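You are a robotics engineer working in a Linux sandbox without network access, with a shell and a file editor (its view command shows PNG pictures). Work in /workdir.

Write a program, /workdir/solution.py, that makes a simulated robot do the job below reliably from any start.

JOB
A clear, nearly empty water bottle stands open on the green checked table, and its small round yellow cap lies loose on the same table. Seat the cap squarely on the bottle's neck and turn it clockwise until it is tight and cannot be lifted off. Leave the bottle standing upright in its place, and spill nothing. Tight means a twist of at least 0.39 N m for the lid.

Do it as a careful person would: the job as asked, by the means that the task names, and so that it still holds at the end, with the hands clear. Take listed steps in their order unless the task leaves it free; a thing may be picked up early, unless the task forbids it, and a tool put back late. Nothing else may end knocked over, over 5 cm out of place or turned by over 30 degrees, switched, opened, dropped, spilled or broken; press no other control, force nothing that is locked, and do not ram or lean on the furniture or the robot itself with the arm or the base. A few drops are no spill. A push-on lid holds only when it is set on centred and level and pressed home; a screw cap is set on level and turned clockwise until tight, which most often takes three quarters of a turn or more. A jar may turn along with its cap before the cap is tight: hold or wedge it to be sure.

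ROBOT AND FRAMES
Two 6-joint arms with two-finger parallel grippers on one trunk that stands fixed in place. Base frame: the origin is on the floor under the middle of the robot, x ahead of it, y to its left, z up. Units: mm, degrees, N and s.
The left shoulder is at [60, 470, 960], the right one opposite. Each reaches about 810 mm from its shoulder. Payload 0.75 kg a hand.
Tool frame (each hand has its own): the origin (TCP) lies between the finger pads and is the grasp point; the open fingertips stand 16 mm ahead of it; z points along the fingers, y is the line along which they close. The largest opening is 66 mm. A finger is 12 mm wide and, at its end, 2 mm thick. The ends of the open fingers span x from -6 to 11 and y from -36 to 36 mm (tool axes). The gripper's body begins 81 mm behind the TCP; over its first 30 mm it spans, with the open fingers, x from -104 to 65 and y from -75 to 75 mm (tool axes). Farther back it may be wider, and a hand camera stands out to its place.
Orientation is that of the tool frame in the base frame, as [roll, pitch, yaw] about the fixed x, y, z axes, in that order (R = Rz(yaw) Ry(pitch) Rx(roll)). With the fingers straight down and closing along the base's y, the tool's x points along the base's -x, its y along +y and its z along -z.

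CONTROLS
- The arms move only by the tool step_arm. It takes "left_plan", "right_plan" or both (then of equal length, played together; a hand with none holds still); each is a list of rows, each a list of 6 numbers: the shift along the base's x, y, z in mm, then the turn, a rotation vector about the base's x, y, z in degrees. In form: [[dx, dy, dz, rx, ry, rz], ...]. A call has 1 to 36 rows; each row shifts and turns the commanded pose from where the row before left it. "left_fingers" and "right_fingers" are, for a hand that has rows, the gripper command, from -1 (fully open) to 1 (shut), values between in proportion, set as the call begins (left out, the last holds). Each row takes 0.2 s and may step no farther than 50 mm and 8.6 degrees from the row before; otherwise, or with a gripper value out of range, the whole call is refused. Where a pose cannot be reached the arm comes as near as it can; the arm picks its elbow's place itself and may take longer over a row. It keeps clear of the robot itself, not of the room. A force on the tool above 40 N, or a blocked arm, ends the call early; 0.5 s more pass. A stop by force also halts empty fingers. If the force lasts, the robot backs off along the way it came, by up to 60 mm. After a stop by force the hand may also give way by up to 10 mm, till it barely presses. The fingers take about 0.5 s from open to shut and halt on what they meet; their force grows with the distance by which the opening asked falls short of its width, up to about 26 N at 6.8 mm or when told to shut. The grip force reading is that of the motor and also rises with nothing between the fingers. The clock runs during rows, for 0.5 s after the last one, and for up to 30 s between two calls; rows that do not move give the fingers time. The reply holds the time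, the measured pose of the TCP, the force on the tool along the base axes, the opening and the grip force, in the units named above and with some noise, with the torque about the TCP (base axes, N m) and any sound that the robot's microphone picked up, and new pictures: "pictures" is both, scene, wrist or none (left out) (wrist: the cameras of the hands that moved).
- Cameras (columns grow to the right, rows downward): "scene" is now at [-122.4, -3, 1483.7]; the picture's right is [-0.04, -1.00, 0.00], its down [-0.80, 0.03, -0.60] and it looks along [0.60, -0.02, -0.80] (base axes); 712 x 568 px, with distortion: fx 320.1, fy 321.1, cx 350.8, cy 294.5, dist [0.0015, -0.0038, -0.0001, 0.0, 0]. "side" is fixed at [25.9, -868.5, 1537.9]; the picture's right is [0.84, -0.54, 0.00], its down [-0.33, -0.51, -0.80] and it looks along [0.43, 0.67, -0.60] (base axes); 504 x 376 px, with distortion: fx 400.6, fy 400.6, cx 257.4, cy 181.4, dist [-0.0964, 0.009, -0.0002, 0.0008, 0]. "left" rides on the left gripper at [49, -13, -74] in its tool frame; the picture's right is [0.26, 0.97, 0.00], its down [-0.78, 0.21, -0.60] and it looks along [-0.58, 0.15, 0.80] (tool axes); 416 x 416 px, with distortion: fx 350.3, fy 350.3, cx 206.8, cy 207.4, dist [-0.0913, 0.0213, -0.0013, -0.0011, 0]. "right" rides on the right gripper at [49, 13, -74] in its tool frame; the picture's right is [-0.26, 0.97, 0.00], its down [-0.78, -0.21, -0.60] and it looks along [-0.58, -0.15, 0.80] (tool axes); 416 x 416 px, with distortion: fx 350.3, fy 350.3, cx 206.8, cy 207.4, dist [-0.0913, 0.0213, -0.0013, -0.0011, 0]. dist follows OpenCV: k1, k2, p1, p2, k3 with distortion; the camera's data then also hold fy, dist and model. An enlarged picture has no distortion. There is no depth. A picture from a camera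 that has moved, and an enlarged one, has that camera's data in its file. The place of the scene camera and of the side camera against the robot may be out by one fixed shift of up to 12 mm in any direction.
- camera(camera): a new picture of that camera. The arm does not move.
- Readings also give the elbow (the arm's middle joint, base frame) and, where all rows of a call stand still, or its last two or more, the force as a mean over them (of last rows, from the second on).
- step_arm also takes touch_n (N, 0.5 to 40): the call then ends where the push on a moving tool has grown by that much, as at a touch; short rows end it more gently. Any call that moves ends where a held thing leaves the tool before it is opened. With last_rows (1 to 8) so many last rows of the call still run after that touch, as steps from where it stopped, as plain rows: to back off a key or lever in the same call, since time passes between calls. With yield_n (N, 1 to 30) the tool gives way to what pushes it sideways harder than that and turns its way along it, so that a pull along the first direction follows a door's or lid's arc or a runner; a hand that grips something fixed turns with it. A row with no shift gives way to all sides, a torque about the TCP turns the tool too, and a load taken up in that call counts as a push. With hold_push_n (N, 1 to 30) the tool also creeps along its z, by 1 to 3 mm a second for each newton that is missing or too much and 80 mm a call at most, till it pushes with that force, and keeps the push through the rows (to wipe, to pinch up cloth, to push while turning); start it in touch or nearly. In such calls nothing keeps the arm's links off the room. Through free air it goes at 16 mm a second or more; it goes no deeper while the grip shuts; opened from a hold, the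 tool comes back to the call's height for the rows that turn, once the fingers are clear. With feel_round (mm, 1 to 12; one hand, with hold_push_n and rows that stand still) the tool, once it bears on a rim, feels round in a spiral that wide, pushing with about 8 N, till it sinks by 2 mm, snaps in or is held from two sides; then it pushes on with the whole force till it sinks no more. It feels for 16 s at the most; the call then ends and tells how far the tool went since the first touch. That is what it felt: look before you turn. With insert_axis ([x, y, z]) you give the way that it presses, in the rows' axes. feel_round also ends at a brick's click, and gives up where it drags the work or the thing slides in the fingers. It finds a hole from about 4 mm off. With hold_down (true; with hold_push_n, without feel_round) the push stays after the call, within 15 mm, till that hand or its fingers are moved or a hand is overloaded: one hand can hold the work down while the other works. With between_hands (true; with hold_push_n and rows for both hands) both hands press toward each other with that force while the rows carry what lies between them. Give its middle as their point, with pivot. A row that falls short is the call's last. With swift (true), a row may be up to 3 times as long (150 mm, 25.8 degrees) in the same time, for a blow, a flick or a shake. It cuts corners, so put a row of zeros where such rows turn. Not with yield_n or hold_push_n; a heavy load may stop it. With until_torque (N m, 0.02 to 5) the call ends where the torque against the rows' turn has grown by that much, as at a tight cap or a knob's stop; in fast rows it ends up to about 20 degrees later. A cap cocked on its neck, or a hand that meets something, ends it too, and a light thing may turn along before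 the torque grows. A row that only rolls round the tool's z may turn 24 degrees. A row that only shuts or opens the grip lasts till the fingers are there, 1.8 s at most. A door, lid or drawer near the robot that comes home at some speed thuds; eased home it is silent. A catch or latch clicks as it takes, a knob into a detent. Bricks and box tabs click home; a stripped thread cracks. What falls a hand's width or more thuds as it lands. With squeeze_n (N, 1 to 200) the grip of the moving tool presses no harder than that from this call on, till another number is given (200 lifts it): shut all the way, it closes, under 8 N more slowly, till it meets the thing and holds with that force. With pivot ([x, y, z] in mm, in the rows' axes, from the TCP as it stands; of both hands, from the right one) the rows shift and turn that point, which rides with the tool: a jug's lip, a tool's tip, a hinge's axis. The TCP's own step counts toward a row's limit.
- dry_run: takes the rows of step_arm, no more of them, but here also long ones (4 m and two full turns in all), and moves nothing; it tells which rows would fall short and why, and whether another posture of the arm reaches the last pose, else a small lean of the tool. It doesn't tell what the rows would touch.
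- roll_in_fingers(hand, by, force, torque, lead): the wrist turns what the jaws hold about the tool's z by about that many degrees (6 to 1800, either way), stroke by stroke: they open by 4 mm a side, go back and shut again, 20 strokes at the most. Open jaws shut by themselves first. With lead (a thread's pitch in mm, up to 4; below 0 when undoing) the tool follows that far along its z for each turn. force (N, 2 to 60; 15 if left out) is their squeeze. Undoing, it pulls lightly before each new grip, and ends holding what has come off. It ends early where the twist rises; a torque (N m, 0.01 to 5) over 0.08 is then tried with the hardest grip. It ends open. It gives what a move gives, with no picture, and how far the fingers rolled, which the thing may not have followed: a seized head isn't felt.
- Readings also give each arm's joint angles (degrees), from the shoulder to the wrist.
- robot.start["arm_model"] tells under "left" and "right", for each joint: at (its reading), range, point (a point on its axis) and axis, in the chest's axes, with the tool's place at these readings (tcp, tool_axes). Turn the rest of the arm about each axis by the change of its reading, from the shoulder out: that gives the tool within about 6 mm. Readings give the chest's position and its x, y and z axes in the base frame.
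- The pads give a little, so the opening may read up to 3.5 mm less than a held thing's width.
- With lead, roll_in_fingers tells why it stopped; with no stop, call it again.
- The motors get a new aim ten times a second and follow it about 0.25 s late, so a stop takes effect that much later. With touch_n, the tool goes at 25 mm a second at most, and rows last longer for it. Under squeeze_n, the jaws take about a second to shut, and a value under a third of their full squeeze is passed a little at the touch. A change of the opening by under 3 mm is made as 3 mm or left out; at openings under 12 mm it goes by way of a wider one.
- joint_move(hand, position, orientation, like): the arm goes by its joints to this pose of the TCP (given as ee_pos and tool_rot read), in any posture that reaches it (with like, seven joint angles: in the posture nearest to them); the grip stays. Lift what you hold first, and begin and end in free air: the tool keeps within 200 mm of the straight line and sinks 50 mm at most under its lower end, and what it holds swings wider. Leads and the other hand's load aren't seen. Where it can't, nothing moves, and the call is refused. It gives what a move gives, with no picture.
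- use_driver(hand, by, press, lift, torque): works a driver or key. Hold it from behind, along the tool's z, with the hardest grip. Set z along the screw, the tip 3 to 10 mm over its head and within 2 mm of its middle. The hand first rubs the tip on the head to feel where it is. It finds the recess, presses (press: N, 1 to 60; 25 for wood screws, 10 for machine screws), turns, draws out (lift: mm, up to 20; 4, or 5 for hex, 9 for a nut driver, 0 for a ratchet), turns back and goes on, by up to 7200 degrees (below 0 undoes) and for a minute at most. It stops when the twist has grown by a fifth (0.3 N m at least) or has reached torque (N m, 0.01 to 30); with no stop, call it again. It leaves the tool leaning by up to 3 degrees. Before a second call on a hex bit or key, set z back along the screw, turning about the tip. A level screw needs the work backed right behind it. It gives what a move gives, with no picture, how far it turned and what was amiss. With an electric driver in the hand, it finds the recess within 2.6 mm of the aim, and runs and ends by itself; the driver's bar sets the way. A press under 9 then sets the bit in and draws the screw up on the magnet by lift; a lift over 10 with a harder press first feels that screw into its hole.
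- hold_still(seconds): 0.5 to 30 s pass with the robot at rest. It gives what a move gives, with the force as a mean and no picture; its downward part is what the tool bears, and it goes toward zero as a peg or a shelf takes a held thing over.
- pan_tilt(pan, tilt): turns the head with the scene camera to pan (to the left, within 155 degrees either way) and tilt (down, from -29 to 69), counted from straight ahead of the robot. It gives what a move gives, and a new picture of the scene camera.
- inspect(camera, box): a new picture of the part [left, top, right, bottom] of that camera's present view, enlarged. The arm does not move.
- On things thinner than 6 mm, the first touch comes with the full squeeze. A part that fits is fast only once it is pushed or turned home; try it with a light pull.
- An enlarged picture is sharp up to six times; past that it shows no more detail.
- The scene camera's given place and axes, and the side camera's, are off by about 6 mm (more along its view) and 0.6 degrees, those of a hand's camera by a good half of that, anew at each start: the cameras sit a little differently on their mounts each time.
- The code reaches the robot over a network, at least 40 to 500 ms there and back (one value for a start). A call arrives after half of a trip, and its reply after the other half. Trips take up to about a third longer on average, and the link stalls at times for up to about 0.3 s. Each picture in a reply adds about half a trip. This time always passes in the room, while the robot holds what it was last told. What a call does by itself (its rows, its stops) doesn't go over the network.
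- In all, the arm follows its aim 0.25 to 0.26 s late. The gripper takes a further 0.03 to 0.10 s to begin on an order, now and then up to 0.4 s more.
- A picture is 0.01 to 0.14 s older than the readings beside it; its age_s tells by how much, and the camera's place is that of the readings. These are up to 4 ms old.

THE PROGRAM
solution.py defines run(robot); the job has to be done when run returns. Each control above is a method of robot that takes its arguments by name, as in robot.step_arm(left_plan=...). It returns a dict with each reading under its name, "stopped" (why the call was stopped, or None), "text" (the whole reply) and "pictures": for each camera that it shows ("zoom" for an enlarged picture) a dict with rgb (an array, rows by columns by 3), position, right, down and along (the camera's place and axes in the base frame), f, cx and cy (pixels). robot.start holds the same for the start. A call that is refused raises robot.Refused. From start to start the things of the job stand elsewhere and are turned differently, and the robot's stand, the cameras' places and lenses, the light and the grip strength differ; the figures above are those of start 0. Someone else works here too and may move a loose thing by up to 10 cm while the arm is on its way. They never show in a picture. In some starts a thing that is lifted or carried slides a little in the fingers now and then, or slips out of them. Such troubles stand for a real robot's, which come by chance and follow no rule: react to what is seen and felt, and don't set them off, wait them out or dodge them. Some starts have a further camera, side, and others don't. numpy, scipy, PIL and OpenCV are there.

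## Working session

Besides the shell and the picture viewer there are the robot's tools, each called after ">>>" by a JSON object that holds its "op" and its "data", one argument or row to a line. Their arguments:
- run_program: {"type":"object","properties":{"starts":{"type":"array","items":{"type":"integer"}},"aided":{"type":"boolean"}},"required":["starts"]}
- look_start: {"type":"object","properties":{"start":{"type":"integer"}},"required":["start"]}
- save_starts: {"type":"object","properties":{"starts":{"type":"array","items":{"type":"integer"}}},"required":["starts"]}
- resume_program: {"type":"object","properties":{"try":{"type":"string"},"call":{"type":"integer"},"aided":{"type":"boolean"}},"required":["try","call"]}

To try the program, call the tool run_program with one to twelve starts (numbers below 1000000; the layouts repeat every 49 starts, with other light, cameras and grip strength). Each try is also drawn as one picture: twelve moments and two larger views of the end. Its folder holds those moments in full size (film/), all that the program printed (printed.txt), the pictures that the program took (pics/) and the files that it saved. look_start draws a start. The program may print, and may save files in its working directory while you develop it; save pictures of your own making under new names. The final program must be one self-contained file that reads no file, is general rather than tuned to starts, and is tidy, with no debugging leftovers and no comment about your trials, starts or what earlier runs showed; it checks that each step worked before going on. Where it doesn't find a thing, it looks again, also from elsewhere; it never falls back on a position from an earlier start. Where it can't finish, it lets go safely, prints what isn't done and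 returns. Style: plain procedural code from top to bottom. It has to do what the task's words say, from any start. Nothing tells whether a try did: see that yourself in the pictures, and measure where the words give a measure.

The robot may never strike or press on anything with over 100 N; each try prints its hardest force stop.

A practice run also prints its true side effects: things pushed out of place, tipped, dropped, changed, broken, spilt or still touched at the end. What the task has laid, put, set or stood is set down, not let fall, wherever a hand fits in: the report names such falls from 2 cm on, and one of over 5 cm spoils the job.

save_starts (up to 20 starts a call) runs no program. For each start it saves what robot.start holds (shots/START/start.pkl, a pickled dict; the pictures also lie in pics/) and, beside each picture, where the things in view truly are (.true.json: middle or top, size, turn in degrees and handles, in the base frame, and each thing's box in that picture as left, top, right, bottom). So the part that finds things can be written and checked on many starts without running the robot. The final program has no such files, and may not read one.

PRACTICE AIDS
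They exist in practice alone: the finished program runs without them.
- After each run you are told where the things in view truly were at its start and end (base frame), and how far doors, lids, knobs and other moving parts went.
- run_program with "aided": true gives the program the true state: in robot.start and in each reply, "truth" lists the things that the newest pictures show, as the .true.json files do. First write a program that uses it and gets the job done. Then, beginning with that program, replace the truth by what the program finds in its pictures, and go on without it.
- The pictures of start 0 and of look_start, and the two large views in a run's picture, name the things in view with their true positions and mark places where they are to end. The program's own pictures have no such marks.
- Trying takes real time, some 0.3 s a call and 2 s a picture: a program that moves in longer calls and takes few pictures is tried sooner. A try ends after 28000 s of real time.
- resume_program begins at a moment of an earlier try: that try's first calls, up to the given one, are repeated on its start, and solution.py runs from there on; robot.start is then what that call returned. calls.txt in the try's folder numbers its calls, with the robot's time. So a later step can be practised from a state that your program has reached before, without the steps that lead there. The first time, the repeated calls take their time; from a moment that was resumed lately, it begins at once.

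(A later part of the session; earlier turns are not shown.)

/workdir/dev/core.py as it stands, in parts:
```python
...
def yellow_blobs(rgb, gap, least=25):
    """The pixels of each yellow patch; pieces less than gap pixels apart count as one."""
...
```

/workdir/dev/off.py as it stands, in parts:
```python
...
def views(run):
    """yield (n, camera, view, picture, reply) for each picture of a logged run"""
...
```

>>> {"op": "run_program", "data": {
  "starts": [6],
  "aided": true
}}

```text
start 6: the program crashed; ended at 30 s after 21 calls; force stops 0; side effects: none; picture: runs/010_start6/film.png
truly, at the start (base frame, mm): water bottle middle [395.0, -116.0, 856.0], turned -16.0 degrees; lid middle [450.0, 100.0, 756.0], turned -90.0 degrees
truly, at the end (base frame, mm): water bottle middle [395.0, -116.0, 856.0], turned -16.0 degrees; ballpoint pen middle [604.0, -98.0, 755.0], turned -73.0 degrees; lid middle [450.0, 100.0, 756.0], turned -90.0 degrees; printer power button middle [705.0, -24.0, 796.0], slid to -0.0 (shut 0.0, open 2.0); notebook leaf middle [654.0, -371.0, 750.0], its own corners [[562.0, -307.0, 750.0], [562.0, -437.0, 750.0], [746.0, -436.0, 752.0], [746.0, -306.0, 752.0]], 100% lying open; printer test button middle [701.0, -5.0, 796.0], slid to -0.0 (shut 0.0, open 2.0); printer feed button middle [698.0, 13.0, 796.0], slid to -0.0 (shut 0.0, open 2.0); label printer middle [743.0, 2.0, 775.0], turned -80.0 degrees; paper end middle [746.0, 2.0, 790.0], its own corners [[747.0, 30.0, 764.0], [756.0, -25.0, 764.0], [763.0, -24.0, 808.0], [754.0, 31.0, 808.0]], 40% lying open; full paper roll middle [668.0, 133.0, 778.0], turned 60.0 degrees; lid release button middle [745.0, 50.0, 798.0], slid to -0.0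 (shut 0.0, open 3.0); printer lid middle [770.0, 7.0, 801.0], turned to 0.3 degrees (shut 0.0, open 112.0)
truly, parts that move: printer power button slides from 0 (shut) to 2 (open) mm: -0 at the start, -0 to -0 on the way, -0 at the end; printer test button slides from 0 (shut) to 2 (open) mm: -0 at the start, -0 to -0 on the way, -0 at the end; printer feed button slides from 0 (shut) to 2 (open) mm: -0 at the start, -0 to -0 on the way, -0 at the end; lid release button slides from 0 (shut) to 3 (open) mm: -0 at the start, -0 to -0 on the way, -0 at the end; printer lid turns from 0 (shut) to 112 (open) degrees: 0.3 at the start, 0.3 to 0.3 on the way, 0.3 at the end
.97
 12 camera ['left'] | bottle [395, -116, 856] y-16.0 t0
    mount left [ 4.3 -2.8  3.3] [-0.   0.2  0.  -0.2]
 13 camera ['right'] | bottle [395, -116, 856] y-16.0 t0
    mount right [ 1.5 -0.3 -2.1] [-0.1 -0.3  0.1  0.3]
 14  20.1 R [418.6, -379.1, 1100.5] q7 59.0 F [1.2, -0.3, 6.4] M [-0.3, 0.12, -0.2] op 66.1/0.0    | bottle [395, -116, 856] y-16.0 t0
 15  22.5 R [359.7, -244.0, 1056.7] q7 44.3 F [10.9, 1.2, -6.0] M [0.05, -0.02, 0.05] op 66.1/0.1    | bottle [395, -116, 856] y-16.0 t0
 16  24.3 R [358.6, -245.1, 978.5] q7 25.8 F [2.7, 0.5, 6.5] M [-0.24, 0.05, 0.0] op 66.1/0.0    | bottle [395, -116, 856] y-16.0 t0 | lid [450, 100, 756] y-90.0 t0
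 17 camera ['right'] | bottle [395, -116, 856] y-16.0 t0 | lid [450, 100, 756] y-90.0 t0
    mount right [ 2.   0.4 -2.3] [-0.1 -0.2  0.   0.2]
    lean right [0.8 0.8 0.8 0.8 0.8] [-1.1  1.1 -1.6] [-7.3 -6.5 -0.7] 3172
    976.0843543749418
    fit ring 27 0.17 [ 7010.   8466.7 -2273.8] 0.7
    fit ring 173 0.17 [ 471.9 -121.1  961.3] 0.19
    fit ring 318 0.24 [ 405.9 -188.8  989.2] 0.46
    fit ring 347 0.58 [ 398.7 -101.4  951.3] 1.0
 18 inspect ['right', [180, 58, 250, 128]] | bottle [395, -116, 856] y-16.0 t0 | lid [450, 100, 756] y-90.0 t0
    fit ring 17438 0.44 [ 398.1 -106.3  952.6] 1.0
 19  28.2 R [377.7, -168.6, 933.2] q7 17.0 F [-8.7, -6.0, 6.1] M [0.24, 0.0, 0.2] op 66.1/0.1    | bottle [395, -116, 856] y-16.0 t0 | lid [450, 100, 756] y-90.0 t0
 20  29.7 R [379.8, -167.7, 933.2] q7 16.3 F [-8.9, -4.9, 7.7] M [-0.37, 0.08, 0.0] op 66.1/0.0    | bottle [395, -116, 856] y-16.0 t0 | lid [450, 100, 756] y-90.0 t0
 21 camera ['right'] | bottle [395, -116, 856] y-16.0 t0 | lid [450, 100, 756] y-90.0 t0
    mount right [ 1.5  0.3 -1.8] [-0.1 -0.5  0.1  0.5]
    lean right [0.8 0.8 0.8 0.8 0.8] [-1.2  1.2 -1.4] [-2.3 45.6 -2.7] 3389
    930.385513631567
    fit ring 54 0.29 [532.2 446.5 861.6] 0.65
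    fit ring 1471 0.37 [ 392.1 -176.6  967.2] 0.54
Traceback (most recent call last):
  File "solution.py", line 509, in run
    _run(_Spy(robot))
    ~~~~^^^^^^^^^^^^^
  File "solution.py", line 436, in run
    p, R = pose("right"); note("ring in hand", (ring - p) @ R)
                                                ~~~~~^~~
TypeError: unsupported operand type(s) for -: 'NoneType' and 'float'
```

```bash
cd /workdir && cat dev/core.py
```

```text
"""Screw the loose yellow cap onto the open water bottle."""

import cv2
import numpy as np
from scipy import ndimage
from scipy.optimize import least_squares
from scipy.spatial.transform import Rotation

# The things of the job (mm). Shapes are stacks of circles: (radius, height above the middle).
TABLE_Z = 750.0
CAP_HEIGHT = 13.0
CAP_SHAPE = ((16.0, -6.5), (16.0, 5.0), (14.8, 6.5))
RING_SHAPE = ((16.0, -2.0), (16.0, 2.0))
RING_HEIGHT = 199.0
RIM_OVER_RING = 14.0

# The robot (mm, degrees).
SHOULDER = {"left": np.array([60.0, 470.0, 960.0]), "right": np.array([60.0, -470.0, 960.0])}
UPPER_ARM = np.array([60.0, 0.0, 300.0])
FOREARM = 300.0
HAND = 199.75
FINGER_CORNERS = np.array([[8.5, -33.3, 16.0], [8.5, 33.3, 16.0]])
FRICTION_BAND = np.array([0.2, 0.85, 0.45, 0.3, 0.25, 0.35])
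UP = np.array([0.0, 0.0, 1.0])
STILL = [0.0] * 6

state = {}


class CannotFinish(Exception):
    """A step failed in a way that trying again does not mend."""


# ---------------------------------------------------------------- geometry

def turn(vector):
    """Rotation matrix of a rotation vector in degrees."""
    return Rotation.from_rotvec(vector, degrees=True).as_matrix()


def turn_vector(matrix):
    return Rotation.from_matrix(matrix).as_rotvec(degrees=True)


def fingers_down(yaw, tilt=0.0):
    """Tool axes with the fingers down, leaning outward by tilt; the camera looks toward yaw."""
    return turn([0, 0, yaw]) @ turn([0, 180.0 - tilt, 0])


def fingers_level(yaw):
    """Tool axes with the fingers level, pointing toward yaw, and the camera on top."""
    return turn([0, 0, yaw]) @ np.array([[0.0, 0, 1], [0, -1, 0], [1, 0, 0]])


def tool_pose(hand, joints):
    upper = turn([0, 0, joints[0]]) @ turn([0, joints[1], 0])
    fore = upper @ turn([0, joints[2], 0])
    axes = fore @ Rotation.from_euler("ZYZ", joints[3:], degrees=True).as_matrix()
    return SHOULDER[hand] + upper @ UPPER_ARM + fore[:, 2] * FOREARM + axes[:, 2] * HAND, axes


def wrist_reach(hand, position, axes):
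    return np.linalg.norm(position - HAND * axes[:, 2] - SHOULDER[hand])


def joint_angles(hand, position, axes):
    """The six joint angles of a tool pose, signed as on the right arm."""
    wrist = position - HAND * axes[:, 2] - SHOULDER[hand]
    upper = np.linalg.norm(UPPER_ARM)
    span = min(np.linalg.norm(wrist), upper + FOREARM - 0.01)
    crank = np.arctan2(UPPER_ARM[0], UPPER_ARM[2])
    at_shoulder = np.arccos((upper ** 2 + span ** 2 - FOREARM ** 2) / (2 * upper * span))
    at_elbow = np.arccos((upper ** 2 + FOREARM ** 2 - span ** 2) / (2 * upper * FOREARM))
    arm = np.degrees([np.arctan2(wrist[1], wrist[0]),
                      np.arctan2(np.hypot(*wrist[:2]), wrist[2]) - at_shoulder - crank,
                      np.pi - at_elbow + crank])
    fore = turn([0, 0, arm[0]]) @ turn([0, arm[1] + arm[2], 0])
    return np.r_[arm, Rotation.from_matrix(fore.T @ axes).as_euler("ZYZ", degrees=True)]


# ---------------------------------------------------------------- moving

def call(control, **arguments):
    state["reply"] = getattr(state["robot"], control)(**arguments)
    return state["reply"]


def reading(hand, name):
    return state["reply"][hand + "_" + name]


def read_pose(hand):
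    axes = Rotation.from_euler("xyz", reading(hand, "tool_rot"), degrees=True).as_matrix()
    return np.array(reading(hand, "ee_pos"), float), axes


def pose(hand):
    """The TCP as it is read, with the axes that the tool truly has."""
    position, axes = read_pose(hand)
    return position, state["lean"][hand] @ axes


def step(hand, rows, fingers=None, **options):
    if fingers is not None:
        options[hand + "_fingers"] = float(fingers)
    return call("step_arm", **{hand + "_plan": [[float(v) for v in row] for row in rows]}, **options)


def move(hand, position, axes, pace=30.0, **options):
    """Go straight to a pose, leading each joint by its friction band. Tells why it stopped early."""
    start, start_axes = read_pose(hand)
    axes = state["lean"][hand].T @ axes
    shift, swing = position - start, turn_vector(axes @ start_axes.T)
    count = int(np.clip(np.ceil(max(np.linalg.norm(shift) / pace, np.linalg.norm(swing) / 6.0)), 1, 33))
    lead = first_lead = state["lead"][hand]
    joints, last, last_axes, rows = joint_angles(hand, start, start_axes), start, start_axes, []
    for share in np.arange(1, count + 1) / count:
        onward = joint_angles(hand, start + share * shift, turn(share * swing) @ start_axes)
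        lead = np.clip(lead + 4.0 * (onward - joints), -FRICTION_BAND, FRICTION_BAND)
        joints = onward
        aim, aim_axes = tool_pose(hand, joints + lead - first_lead)
        rows.append(np.r_[aim - last, turn_vector(aim_axes @ last_axes.T)])
        last, last_axes = aim, aim_axes
    stopped = step(hand, rows + [STILL] * 2, **options)["stopped"]
    short = joints - joint_angles(hand, *read_pose(hand))
    state["lead"][hand] = np.zeros(6) if stopped else np.clip(lead + short, -FRICTION_BAND, FRICTION_BAND)
    return stopped


def go(hand, position, axes, within=4.0, pace=30.0):
    """Move through free air and trim until the readings are within that many mm of the pose."""
    for _ in range(5):
        stopped = move(hand, position, axes, pace)
        if stopped:
            raise CannotFinish("the %s arm was stopped on its way: %s" % (hand, stopped))
        now, now_axes = pose(hand)
        miss = np.linalg.norm((position - now) * [1.0, 1.0, 0.5])
        if miss < within and np.linalg.norm(turn_vector(axes @ now_axes.T)) < 0.5 + 0.4 * within:
            return
    if miss > 15.0:
        raise CannotFinish("the %s hand cannot reach %s" % (hand, np.round(position)))


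def set_fingers(hand, opening, squeeze=200.0):
    step(hand, [STILL] * 6, fingers=1.0 - opening / 33.0, squeeze_n=squeeze)
    return reading(hand, "opening")


# ---------------------------------------------------------------- seeing

def take(camera, box=None):
    """A picture, or an enlarged part of one; a hand camera gets its calibrated place and axes."""
    if box is None:
        picture = state["robot"].camera(camera=camera)["pictures"][camera]
    else:
        picture = state["robot"].inspect(camera=camera, box=[int(v) for v in box])["pictures"]["zoom"]
    return as_view(camera, picture)


def as_view(camera, picture):
    place = np.array(picture["position"], float)
    axes = Rotation.from_matrix(np.column_stack([picture[k] for k in ("right", "down", "along")])).as_matrix()
    if camera in SHOULDER:
        tcp, tool = read_pose(camera)
        place = tcp + state["lean"][camera] @ (place - tcp + tool @ state["mount"][camera])
        axes = state["lean"][camera] @ axes
    lens = np.array([[picture["f"], 0, picture["cx"]], [0, picture.get("fy", picture["f"]), picture["cy"]], [0, 0, 1]])
    rgb = picture["rgb"].astype(np.float32)
    if "dist" in picture:
        darkest = cv2.blur(rgb, (3, 3)).min(axis=2)
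        white = np.median(rgb[darkest >= np.percentile(darkest, 96)], axis=0)
        state["gain"][camera] = (150.0 / np.maximum(white, 1.0)).astype(np.float32)
    return {"rgb": rgb * state["gain"][camera], "place": place, "axes": axes, "lens": lens,
            "dist": np.array(picture.get("dist", np.zeros(5)), float)}


def project(view, points):
    local = (np.atleast_2d(points) - view["place"]) @ view["axes"]
    flat = local[:, :2] / np.maximum(local[:, 2:], 1.0)
    square = np.sum(flat ** 2, axis=1, keepdims=True)
    k1, k2, p1, p2 = view["dist"][:4]
    flat = flat * (1 + k1 * square + k2 * square ** 2 + 2 * flat @ [[p2], [p1]]) + square * [p2, p1]
    return flat * np.diag(view["lens"])[:2] + view["lens"][:2, 2]


def rays(view, pixels):
    flat = cv2.undistortPoints(np.array(pixels, float).reshape(-1, 1, 2), view["lens"], view["dist"])[:, 0]
    directions = np.c_[flat, np.ones(len(flat))] @ view["axes"].T
    return directions / np.linalg.norm(directions, axis=1, keepdims=True)


def on_level(view, pixels, height):
    """Where the rays of these pixels meet a level plane."""
    directions = rays(view, pixels)
    return view["place"] + directions * (height - view["place"][2]) / np.minimum(directions[:, 2:], -0.02)


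def colours(rgb):
    return cv2.split(cv2.GaussianBlur(rgb, (0, 0), 0.8) + 3.0)


def cloth_pattern(rgb):
    """How green each pixel is, and which pixels may show the cloth."""
    red, green, blue = colours(rgb)
    pattern = np.log(green / red)
    usable = (green > 0.4 * np.percentile(green, 90)) & (blue > 0.85 * red) & (pattern > -0.15)
    near = np.ones((25, 25), np.uint8)
    usable &= cv2.dilate(cv2.GaussianBlur(pattern * usable, (0, 0), 2), near, iterations=2) > 0.28
    return pattern, cv2.erode(usable.astype(np.uint8), np.ones((3, 3), np.uint8)) > 0


def map_cloth(view):
    """The cloth's checks as seen from straight above (2 mm a cell), blurred and sharp, with slopes."""
    x, y = np.mgrid[100:1000:2.0, -600:600:2.0]
    pixels = project(view, np.c_[x.ravel(), y.ravel(), np.full(x.size, TABLE_Z)]).astype(np.float32)
    pattern, usable = cloth_pattern(cv2.remap(view["rgb"], pixels.reshape(*x.shape, 2), None, cv2.INTER_LINEAR))
    weight = usable.astype(np.float32)
    layers = {}
    for name, blur in (("blurred", 3.5), ("sharp", 0.8)):
        layer = cv2.GaussianBlur(pattern * weight, (0, 0), blur) / (cv2.GaussianBlur(weight, (0, 0), blur) + 1e-3)
        layers[name] = np.dstack([layer, *np.gradient(layer, 2.0), weight])
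    return layers


def cloth_at(points, layer):
    cells = ((points[None, :, 1::-1] - [-600.0, 100.0]) / 2.0).astype(np.float32)
    return cv2.remap(state["cloth"][layer], cells, None, cv2.INTER_LINEAR)[0]


def align_to_cloth(place, directions, seen, spread):
    """Shift and turn a camera until its rays meet the map's checks, from a small patch outward."""
    swing, agreement = np.eye(3), 0.0
    for radius in np.repeat([55, 80, 120, 180, 260, 900, 1000], 5):
        chosen = spread < radius
        ray = directions[chosen] @ swing.T
        offsets = ray * (TABLE_Z - place[2]) / np.minimum(ray[:, 2:], -0.05)
        cloth = cloth_at(place + offsets, "sharp" if radius == 1000 else "blurred")
        on = cloth[:, 3] > 0.9
        if on.sum() < 50:
            return 0.0, place, swing
        cloth, ray, offsets, value = cloth[on], ray[on], offsets[on], seen[chosen][on]
        scale = cloth[:, 0].std() + 1e-6
        error = (cloth[:, 0] - cloth[:, 0].mean()) / scale - (value - value.mean()) / (value.std() + 1e-6)
        slope = np.c_[cloth[:, 1:3], -np.sum(cloth[:, 1:3] * ray[:, :2], axis=1) / ray[:, 2]] / scale
        jacobian = np.c_[slope, np.radians(np.cross(offsets, slope))]
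        weighted = jacobian.T / (1 + (error / 0.7) ** 2)
        change = -np.linalg.solve(weighted @ jacobian + np.diag([0.05] * 3 + [2.0] * 3), weighted @ error)
        place, swing = place + change[:3], turn(change[3:]) @ swing
        agreement = np.mean(abs(error) < 0.6)
    return agreement, place, swing


def calibrate_lean(hand, picture):
    """Find the hand's true tilt and yaw from the checks that its camera sees. Tells its true height."""
    view = as_view(hand, picture)
    pattern, usable = cloth_pattern(view["rgb"])
    pixels = np.argwhere(usable[2::5, 2::5])[:, ::-1] * 5 + 2
    if len(pixels) < 400:
        return None
    directions = rays(view, pixels)
    points = on_level(view, pixels, TABLE_Z)
    keep = (directions[:, 2] < -0.36) & (cloth_at(points, "sharp")[:, 3] > 0.9)
    if keep.sum() < 400:
        return None
    directions, points, seen = directions[keep], points[keep], pattern[pixels[keep, 1], pixels[keep, 0]]
    shifts = np.mgrid[-32:33:4.0, -32:33:4.0, 0:1].reshape(3, -1).T
    results = []
    for seed in points[np.linspace(0, len(points) - 1, 7).astype(int)[1:-1]]:
        spread = np.linalg.norm(points - seed, axis=1)
        patch = spread < 55
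        value = seen[patch] - seen[patch].mean()
        shift = max(shifts, key=lambda s: value @ cloth_at(points[patch] + s, "blurred")[:, 0])
        results.append(align_to_cloth(view["place"] + shift, directions, seen, spread))
    agreement, place, swing = max(results, key=lambda result: result[0])
    lean = swing @ state["lean"][hand]
    note("lean", hand, np.round([r[0] for r in results], 2), turn_vector(lean), place - view["place"], len(seen))
    if agreement < 0.6 or np.linalg.norm(turn_vector(lean)) > 18.0:
        return None
    state["lean"][hand] = lean
    tcp = read_pose(hand)[0]
    return place[2] + (swing @ (tcp - view["place"]))[2]


def calibrate_mount(hand, picture):
    """Find where the camera sits on the hand from the corners of the open fingertips."""
    view = as_view(hand, picture)
    tcp, axes = pose(hand)
    brightness = np.maximum(cv2.GaussianBlur(view["rgb"][..., 1], (0, 0), 0.8), state["brightest"][hand])
    state["brightest"][hand] = brightness
    corners = []
    for corner in FINGER_CORNERS:
        outward = [1.0, -np.sign(corner[1]), 1.0]
        expected, beyond = project(view, tcp + np.array([corner, corner + outward]) @ axes.T)
        left, top = np.round(expected).astype(int) - 40
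        patch = brightness[top:top + 80, left:left + 80]
        labels = ndimage.label(patch < 0.6 * np.percentile(patch, 4) + 0.4 * np.percentile(patch, 65))[0]
        if not labels.any():
            return False
        finger = np.argwhere(labels == 1 + np.argmax(np.bincount(labels.ravel())[1:]))[:, ::-1] + [left, top]
        ahead = finger @ (beyond - expected) / np.linalg.norm(beyond - expected)
        corners.append(finger[ahead > ahead.max() - 1.5].mean(axis=0))
    fit = least_squares(lambda shift: (project(view, tcp + (FINGER_CORNERS - shift) @ axes.T) - corners).ravel(),
                        np.zeros(3))
    note("mount", hand, state["mount"][hand] + fit.x, fit.fun)
    if abs(fit.fun).max() > 2.5 or np.linalg.norm(state["mount"][hand] + fit.x) > 16.0:
        return False
    state["mount"][hand] = state["mount"][hand] + fit.x
    return True


def yellow_blobs(rgb, gap, least=25):
    """The pixels of each yellow patch; pieces less than gap pixels apart count as one."""
    red, green, blue = colours(rgb)
    yellow = (red - blue > 0.3 * (red + blue)) & (green > 0.6 * red) & (green < 0.87 * red) & (red - blue > 20)
    labels, count = ndimage.label(ndimage.distance_transform_edt(~yellow) <= gap / 2.0)
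    blobs = [np.argwhere(yellow & (labels == k + 1))[:, ::-1] for k in range(count)]
    return [blob for blob in blobs if len(blob) >= least]


def shape_points(shape, middle, axis=UP):
    across = np.linalg.svd([axis])[2][1:]
    angles = np.linspace(0, 2 * np.pi, 72, endpoint=False)
    circle = np.c_[np.cos(angles), np.sin(angles)] @ across
    return np.vstack([middle + radius * circle + height * axis for radius, height in shape])


def fit_shape(view, blob, shape, guess, axis=UP):
    """The place at which a shape has the blob's outline, and the share of the outline that fits."""
    angles = np.linspace(0, 2 * np.pi, 60, endpoint=False)
    sides = np.array([np.cos(angles), np.sin(angles)])
    extent = np.max(blob @ sides, axis=0) + 0.2
    rim = blob[np.argmax(blob @ sides, axis=0)]
    whole = np.all((rim > 1) & (rim < np.array(view["rgb"].shape[1::-1]) - 2), axis=1)
    clear = np.ones(len(angles), bool)
    if shape is RING_SHAPE:
        # The far side of the ring is seen through the neck, which shifts it.
        behind = np.diff(project(view, [guess, guess + axis]), axis=0)[0]
        clear = behind @ sides < 0.35 * np.linalg.norm(behind)
    whole &= clear
    if whole.sum() < 25:
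        return guess, 0.0
    tolerance = 0.5 + 0.008 * np.ptp(blob, axis=0).max()
    outline = shape_points(shape, np.zeros(3), axis)

    def misfit(middle):
        return (np.max(project(view, middle + outline) @ sides, axis=0) - extent)[whole] / tolerance

    middle = least_squares(misfit, guess, loss="soft_l1", diff_step=1e-4).x
    fit = least_squares(misfit, middle, loss="cauchy", diff_step=1e-4)
    return fit.x, np.sum(abs(fit.fun) < 1.5) / clear.sum()


def sightings(view, shape, guess, within):
    """The places of all yellow things of this shape within that many mm of the guess, nearest first."""
    distance = np.linalg.norm(guess - view["place"])
    found = []
    for blob in yellow_blobs(view["rgb"], 2.0 + 3.0 * view["lens"][0, 0] / distance):
        filled = len(blob) / max(cv2.contourArea(cv2.convexHull(blob.astype(np.int32))), 1.0)
        if (filled > 0.8) != (shape is CAP_SHAPE):
            continue
        start = view["place"] + distance * rays(view, [blob.mean(axis=0)])[0]
        if np.linalg.norm(start - guess) < within:
            middle, share = fit_shape(view, blob, shape, start)
            note("fit", "cap" if shape is CAP_SHAPE else "ring", len(blob), round(filled, 2), middle, round(share, 2))
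            if share > 0.6 and np.linalg.norm(middle - guess) < within:
                found.append(middle)
    return sorted(found, key=lambda middle: np.linalg.norm(middle - guess))


def box_round(view, points, least):
    """A square part of the view that holds these points."""
    pixels = project(view, points)
    size = np.array(view["rgb"].shape[1::-1])
    half = np.minimum(max(np.ptp(pixels, axis=0).max(), least) * size / size[1], size) / 2.0
    middle = np.clip((pixels.min(axis=0) + pixels.max(axis=0)) / 2.0, half, size - half)
    return np.r_[middle - half, middle + half]


def measure(hand, picture, shape, guess, within):
    """Find a thing in a hand camera's picture and measure its place in an enlarged one."""
    view = as_view(hand, picture)
    for rough in sightings(view, shape, guess, within):
        close = take(hand, box_round(view, rough + 1.35 * shape_points(shape, np.zeros(3)), 70))
        for middle in sightings(close, shape, rough, 25.0):
            return middle
    return None


def snap(hand):
    return state["robot"].camera(camera=hand)["pictures"][hand]


def survey():
    """Look over the table from the head. Gives the rough places of the cap and of the neck's ring."""
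    whole = take("scene")
    corners = [[x, y, TABLE_Z] for x in (230, 900) for y in (-330, 330)]
    view = take("scene", box_round(whole, corners, 100))
    if "cloth" not in state:
        state["cloth"] = map_cloth(view)
    places = {}
    for blob in yellow_blobs(view["rgb"], 10.0, 8):
        near = on_level(view, [blob.mean(axis=0)], TABLE_Z + RING_HEIGHT)[0]
        width = np.ptp(blob, axis=0).max() * np.linalg.norm(near - view["place"]) / view["lens"][0, 0]
        if width > 45.0 or not (80 < near[0] < 740 and abs(near[1]) < 350):
            continue
        close = take("scene", box_round(whole, [near], 95))
        for name, shape, height in (("cap", CAP_SHAPE, CAP_HEIGHT / 2), ("ring", RING_SHAPE, RING_HEIGHT)):
            guess = on_level(view, [blob.mean(axis=0)], TABLE_Z + height)[0]
            for middle in sightings(close, shape, guess, 100.0):
                places[name] = on_level(close, project(close, middle), TABLE_Z + height)[0]
    return places
```

```bash
cd /workdir && cat dev/job1.py && cat dev/harness.py && cat b.sh && cat dev/off.py && cat /tmp/t7.py; ls runs; cat runs/010_start6/printed.txt
```

```text
def run(robot):
    state.update(robot=robot, reply=robot.start, lean={h: np.eye(3) for h in SHOULDER},
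                 mount={h: np.zeros(3) for h in SHOULDER}, lead={h: np.zeros(6) for h in SHOULDER},
                 gain={}, brightest={h: 0.0 for h in SHOULDER})
    go("left", np.array([330.0, 420, 1100]), fingers_down(0), 15)
    go("right", np.array([430.0, -430, 1100]), fingers_down(-90), 15)
    call("pan_tilt", pan=0, tilt=48)
    places = survey()
    cap, ring = places["cap"], places["ring"]
    level = fingers_level(75)
    for h in SHOULDER: calibrate_mount(h, snap(h))
    go("right", np.array([420.0, -380, 1100]), level, 15)
    go("right", ring - 130 * level[:, 2] + 110 * UP, level, 15)
    go("right", ring - 130 * level[:, 2] + 30 * UP, level, 8)
    pic = snap("right"); calibrate_mount("right", pic); note(calibrate_lean("right", pic))
    ring = measure("right", pic, RING_SHAPE, ring, 150)
    IN = np.array([18.5, 0, 4.0])
    level = fingers_level(75 + turn_vector(state["lean"]["right"])[2])
    for back in (60, 30, 0):
        go("right", ring - level @ IN - back * level[:, 2], level, 2, 15)
        pic = snap("right"); calibrate_mount("right", pic); note(calibrate_lean("right", pic))
        ring = measure("right", pic, RING_SHAPE, ring, 40)
        p, R = pose("right"); note("ring in hand", (ring - p) @ R)
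    go("right", ring - level @ IN, level, 1.2)
    set_fingers("right", 0, 6); set_fingers("right", 0)
    pic = snap("right"); h0 = calibrate_lean("right", pic); note(h0)
    ring = measure("right", pic, RING_SHAPE, ring, 40)
    p, R = pose("right"); note("ring in hand", (ring - p) @ R)
    home = p
    take("scene", box_round(take("scene"), [ring], 95))
    # cap
    down = fingers_down(0)
    go("left", cap + [0, 0, 300], down, 15)
    go("left", cap + [-10, 0, 110], down, 8)
    pic = snap("left"); calibrate_mount("left", pic); note(calibrate_lean("left", pic))
    cap = measure("left", pic, CAP_SHAPE, cap, 120)
    CIN = np.array([1.0, 0, 11.5])
    down = fingers_down(turn_vector(state["lean"]["left"])[2])
    for up in (30, 0):
        go("left", cap - down @ CIN + up * UP, down, 1.5, 15)
        pic = snap("left"); calibrate_mount("left", pic); note(calibrate_lean("left", pic))
        cap = measure("left", pic, CAP_SHAPE, cap, 40)
        p, R = pose("left"); note("cap in hand", (cap - p) @ R)
    set_fingers("left", 0, 6); set_fingers("left", 0)
    go("left", p + [0, 0, 100], down, 8)
    p, R = pose("left")
    cap = measure("left", snap("left"), CAP_SHAPE, p + R @ CIN, 30); CIN = (cap - p) @ R; note("cap in hand", CIN)
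    go("left", np.array([380.0, 260, 1050]), down, 8)
    # carry
    spot = np.array([425.0, 140, home[2]])
    go("right", home + 25 * UP, level, 8, 10)
    go("right", spot + 25 * UP, level, 4, 15)
    note(calibrate_lean("right", snap("right")))
    go("right", spot + 15 * UP, level, 2, 15)
    note(calibrate_lean("right", snap("right")))
    move("right", spot - 25 * UP, level, 4, touch_n=4)
    pic = snap("right"); note(calibrate_lean("right", pic))
    ring = measure("right", pic, RING_SHAPE, pose("right")[0] + level @ IN, 40)
    p, R = pose("right"); note("ring in hand", (ring - p) @ R)
    go("left", ring + [-20, 0, 90], down, 4)
    pic = snap("left"); note(calibrate_lean("left", pic))
    note(measure("left", pic, RING_SHAPE, ring, 90))
    take("scene", box_round(take("scene"), [ring], 95))


# ======================= development harness (not part of the final program)
import pickle as _pickle, time as _time
np.set_printoptions(precision=1, suppress=True, linewidth=170)
_LOG = []
def note(*a):
    print("   ", *a)
class _Spy:
    def __init__(s, robot):
        s._r = robot; s.start = robot.start; s.Refused = robot.Refused; s.n = 0
    def __getattr__(s, name):
        f = getattr(s._r, name)
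        def g(**kw):
            r = f(**kw); s.n += 1
            _LOG.append((s.n, name, kw, r, {k: _pickle.loads(_pickle.dumps(state.get(k))) for k in ("lean", "mount")}))
            t = ""
            for th in r.get("truth") or []:
                if th["name"] in ("water bottle", "lid"):
                    t += " | %s %s y%s t%s" % (th["name"][-6:], [int(v) for v in th["centre"]], th.get("yaw"), th.get("tilt"))
            if name in ("camera", "inspect", "pan_tilt"):
                print("%3d %s %s%s" % (s.n, name, list(kw.values()), t))
            else:
                h = "left" if "left_plan" in kw or kw.get("hand") == "left" else "right"
                o = {k: v for k, v in kw.items() if not k.endswith("plan") and k != "squeeze_n"}
                snd = [l for l in r["text"].split("\n") if "sound" in l or "hear" in l]
                print("%3d %5.1f %s %s q7 %s F %s M %s op %s/%s %s %s %s%s" % (s.n, r["clock"], h[0].upper(), r[h + "_ee_pos"], r[h + "_joint angles"][6], r[h + "_force"], r[h + "_moment"], r[h + "_opening"], r[h + "_grasp_force"], o or "", (r["stopped"] or "")[:110], snd or "", t))
            return r
        return g
_run = run
def run(robot):
    try:
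        _run(_Spy(robot))
    finally:
        _pickle.dump((_LOG, {k: v for k, v in state.items() if k not in ("robot", "cloth")}), open("log.pkl", "wb"))
#!/bin/sh
cd /workdir; cat "$@" dev/harness.py > solution.py; python3 -m py_compile solution.py
import pickle, sys, time
exec(open('/workdir/dev/core.py').read())
np.set_printoptions(precision=2, suppress=True, linewidth=170)
VERB=True
def note(*a):
    if VERB: print('   ',*a)
def views(run):
    """yield (n, camera, view, picture, reply) for each picture of a logged run"""
    L,S=pickle.load(open(run+'/log.pkl','rb'))
    state.clear(); state.update(S); state['gain']={}
    for n,name,kw,r,st in L:
        state.update(st)
        if 'left_ee_pos' in r and name not in('camera','inspect'): state['reply']=r
        for k,p in (r.get('pictures') or {}).items():
            cam=kw['camera'] if k=='zoom' else k
            yield n,cam,k=='zoom',as_view(cam,p),p,r
exec(open('dev/off.py').read())
out=[]
for n,cam,z,v,p,r in views(sys.argv[1]):
    if n<5: continue
    im=np.clip(v['rgb']*1.3,0,255).astype(np.uint8)
    if cam=='scene' and not z: continue
    for b in yellow_blobs(v['rgb'],10,8): im[b[:,1],b[:,0]]=(255,0,255)
    im=cv2.resize(im,(int(im.shape[1]*416/im.shape[0]),416)); out.append(im[:,(im.shape[1]-416)//2:][:,:416])
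    print(n,cam,state['gain'][cam],list(r.keys())[:6])
cv2.imwrite('my/a.png',np.vstack([np.hstack(out[:4]),np.hstack(out[4:8])])[...,::-1])
004_start4
005_start4
006_start4
007_start6
007_start9
008_start6
009_start6
010_start6
  1   3.5 L [329.7, 420.4, 1104.4] q7 9.6 F [7.6, -2.4, -1.2] M [0.1, -0.17, 0.08] op 66.1/0.1    | bottle [395, -116, 856] y-16.0 t0
  2   8.0 R [428.9, -431.3, 1100.4] q7 96.3 F [-12.7, -0.6, -8.3] M [0.02, -0.07, 0.01] op 66.1/0.1    | bottle [395, -116, 856] y-16.0 t0
  3 pan_tilt [0, 48] | bottle [395, -116, 856] y-16.0 t0
  4 camera ['scene'] | bottle [395, -116, 856] y-16.0 t0
  5 inspect ['scene', [181, 173, 520, 444]] | bottle [395, -116, 856] y-16.0 t0
  6 inspect ['scene', [189, 174, 308, 269]] | bottle [395, -116, 856] y-16.0 t0
    fit ring 46 0.1 [ 61100.5  22664.6 -44257.7] 0.81
    fit ring 48 0.11 [766.6 455.9 872.7] 0.44
    fit ring 1175 0.23 [1320.1  701.3  293.7] 0.59
    fit ring 48 0.12 [784.5 356.3 772.1] 0.38
    fit ring 74 0.3 [ 49576.   18167.4 -41407.8] 0.83
  7 inspect ['scene', [197, 198, 316, 293]] | bottle [395, -116, 856] y-16.0 t0
    fit ring 49 0.1 [ 63719.7  23634.  -46215.8] 0.81
    fit ring 1249 0.21 [ 295.9  189.1 1156.7] 0.3
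    fit ring 126 0.04 [700.7 311.1 795.1] 0.32
    fit ring 394 0.11 [ 163.8  130.6 1244.6] 0.32
  8 inspect ['scene', [161, 202, 280, 297]] | bottle [395, -116, 856] y-16.0 t0
    fit cap 62 0.85 [1803.3 1010.2 -131.8] 0.1
    fit ring 69 0.07 [676.6 405.2 931.2] 0.67
    fit ring 1301 0.23 [ 328.1  204.9 1129.1] 0.3
    fit ring 224 0.16 [1930.7 1333.4 -193.6] 0.46
    fit ring 44 0.12 [840.2 380.4 729.4] 0.49
    fit ring 72 0.31 [ 55234.5  20228.4 -46148.1] 0.83
    fit ring 840 0.07 [ 103.9  106.4 1298.2] 0.49
    fit ring 613 0.12 [ 129.5  158.8 1268.9] 0.41
  9 inspect ['scene', [342, 234, 461, 329]] | bottle [395, -116, 856] y-16.0 t0
    fit ring 352 0.59 [ 659.8 -180.   690.8] 0.57
    fit ring 842 0.26 [ 405.5 -121.1  938.3] 1.0
 10 inspect ['scene', [341, 243, 460, 338]] | bottle [395, -116, 856] y-16.0 t0
    fit ring 345 0.63 [ 673.9 -183.   676.3] 0.57
    fit ring 832 0.26 [ 404.1 -120.8  939.8] 1.0
 11 inspect ['scene', [255, 272, 374, 367]] | bottle [395, -116, 856] y-16.0 t0
    fit cap 3435 1.01 [469.2 105.5 726.3] 0.97
 12 camera ['left'] | bottle [395, -116, 856] y-16.0 t0
    mount left [ 4.3 -2.8  3.3] [-0.   0.2  0.  -0.2]
 13 camera ['right'] | bottle [395, -116, 856] y-16.0 t0
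    mount right [ 1.5 -0.3 -2.1] [-0.1 -0.3  0.1  0.3]
 14  20.1 R [418.6, -379.1, 1100.5] q7 59.0 F [1.2, -0.3, 6.4] M [-0.3, 0.12, -0.2] op 66.1/0.0    | bottle [395, -116, 856] y-16.0 t0
 15  22.5 R [359.7, -244.0, 1056.7] q7 44.3 F [10.9, 1.2, -6.0] M [0.05, -0.02, 0.05] op 66.1/0.1    | bottle [395, -116, 856] y-16.0 t0
 16  24.3 R [358.6, -245.1, 978.5] q7 25.8 F [2.7, 0.5, 6.5] M [-0.24, 0.05, 0.0] op 66.1/0.0    | bottle [395, -116, 856] y-16.0 t0 | lid [450, 100, 756] y-90.0 t0
 17 camera ['right'] | bottle [395, -116, 856] y-16.0 t0 | lid [450, 100, 756] y-90.0 t0
    mount right [ 2.   0.4 -2.3] [-0.1 -0.2  0.   0.2]
    lean right [0.8 0.8 0.8 0.8 0.8] [-1.1  1.1 -1.6] [-7.3 -6.5 -0.7] 3172
    976.0843543749418
    fit ring 27 0.17 [ 7010.   8466.7 -2273.8] 0.7
    fit ring 173 0.17 [ 471.9 -121.1  961.3] 0.19
    fit ring 318 0.24 [ 405.9 -188.8  989.2] 0.46
    fit ring 347 0.58 [ 398.7 -101.4  951.3] 1.0
 18 inspect ['right', [180, 58, 250, 128]] | bottle [395, -116, 856] y-16.0 t0 | lid [450, 100, 756] y-90.0 t0
    fit ring 17438 0.44 [ 398.1 -106.3  952.6] 1.0
 19  28.2 R [377.7, -168.6, 933.2] q7 17.0 F [-8.7, -6.0, 6.1] M [0.24, 0.0, 0.2] op 66.1/0.1    | bottle [395, -116, 856] y-16.0 t0 | lid [450, 100, 756] y-90.0 t0
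 20  29.7 R [379.8, -167.7, 933.2] q7 16.3 F [-8.9, -4.9, 7.7] M [-0.37, 0.08, 0.0] op 66.1/0.0    | bottle [395, -116, 856] y-16.0 t0 | lid [450, 100, 756] y-90.0 t0
 21 camera ['right'] | bottle [395, -116, 856] y-16.0 t0 | lid [450, 100, 756] y-90.0 t0
    mount right [ 1.5  0.3 -1.8] [-0.1 -0.5  0.1  0.5]
    lean right [0.8 0.8 0.8 0.8 0.8] [-1.2  1.2 -1.4] [-2.3 45.6 -2.7] 3389
    930.385513631567
    fit ring 54 0.29 [532.2 446.5 861.6] 0.65
    fit ring 1471 0.37 [ 392.1 -176.6  967.2] 0.54
Traceback (most recent call last):
  File "solution.py", line 509, in run
    _run(_Spy(robot))
    ~~~~^^^^^^^^^^^^^
  File "solution.py", line 436, in run
    p, R = pose("right"); note("ring in hand", (ring - p) @ R)
                                                ~~~~~^~~
TypeError: unsupported operand type(s) for -: 'NoneType' and 'float'
```

```bash
cd /workdir && python3 /tmp/t7.py runs/010_start6 2>&1 | tail -12; cat > /tmp/t8.py <<'E'
exec(open('dev/off.py').read())
out=[]
for n,cam,z,v,p,r in views(sys.argv[1]):
    if n not in map(int,sys.argv[2:]): continue
    im=np.clip(v['rgb']*1.3,0,255).astype(np.uint8)
    im2=im.copy()
    for k,b in enumerate(yellow_blobs(v['rgb'],10,8)): im2[b[:,1],b[:,0]]=[(255,0,255),(0,0,255),(255,0,0),(0,255,255)][k%4]
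    out.append(np.hstack([cv2.resize(i,(int(i.shape[1]*700/i.shape[0]),700)) for i in (im,im2)]))
cv2.imwrite('my/a.png',np.vstack(out)[...,::-1])
E
python3 /tmp/t8.py runs/010_start6 17 21
```

```text
5 scene [1.29 1.27 1.24] ['stopped', 'text', '2.10 times; it has an f, cx and cy of its own', 'truth', 'pictures']
6 scene [1.29 1.27 1.24] ['stopped', 'text', '5.98 times; it has an f, cx and cy of its own', 'truth', 'pictures']
7 scene [1.29 1.27 1.24] ['stopped', 'text', '5.98 times; it has an f, cx and cy of its own', 'truth', 'pictures']
8 scene [1.29 1.27 1.24] ['stopped', 'text', '5.98 times; it has an f, cx and cy of its own', 'truth', 'pictures']
9 scene [1.29 1.27 1.24] ['stopped', 'text', '5.98 times; it has an f, cx and cy of its own', 'truth', 'pictures']
10 scene [1.29 1.27 1.24] ['stopped', 'text', '5.98 times; it has an f, cx and cy of its own', 'truth', 'pictures']
11 scene [1.29 1.27 1.24] ['stopped', 'text', '5.98 times; it has an f, cx and cy of its own', 'truth', 'pictures']
12 left [1.42 1.25 1.21] ['stopped', 'text', 'taken', 'truth', 'pictures']
13 right [1.39 1.29 1.27] ['stopped', 'text', 'taken', 'truth', 'pictures']
17 right [1.16 1.09 1.08] ['stopped', 'text', 'taken', 'truth', 'pictures']
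18 right [1.16 1.09 1.08] ['stopped', 'text', '5.76 times; it has an f, cx and cy of its own', 'truth', 'pictures']
21 right [1.14 1.07 1.06] ['stopped', 'text', 'taken', 'truth', 'pictures']
```

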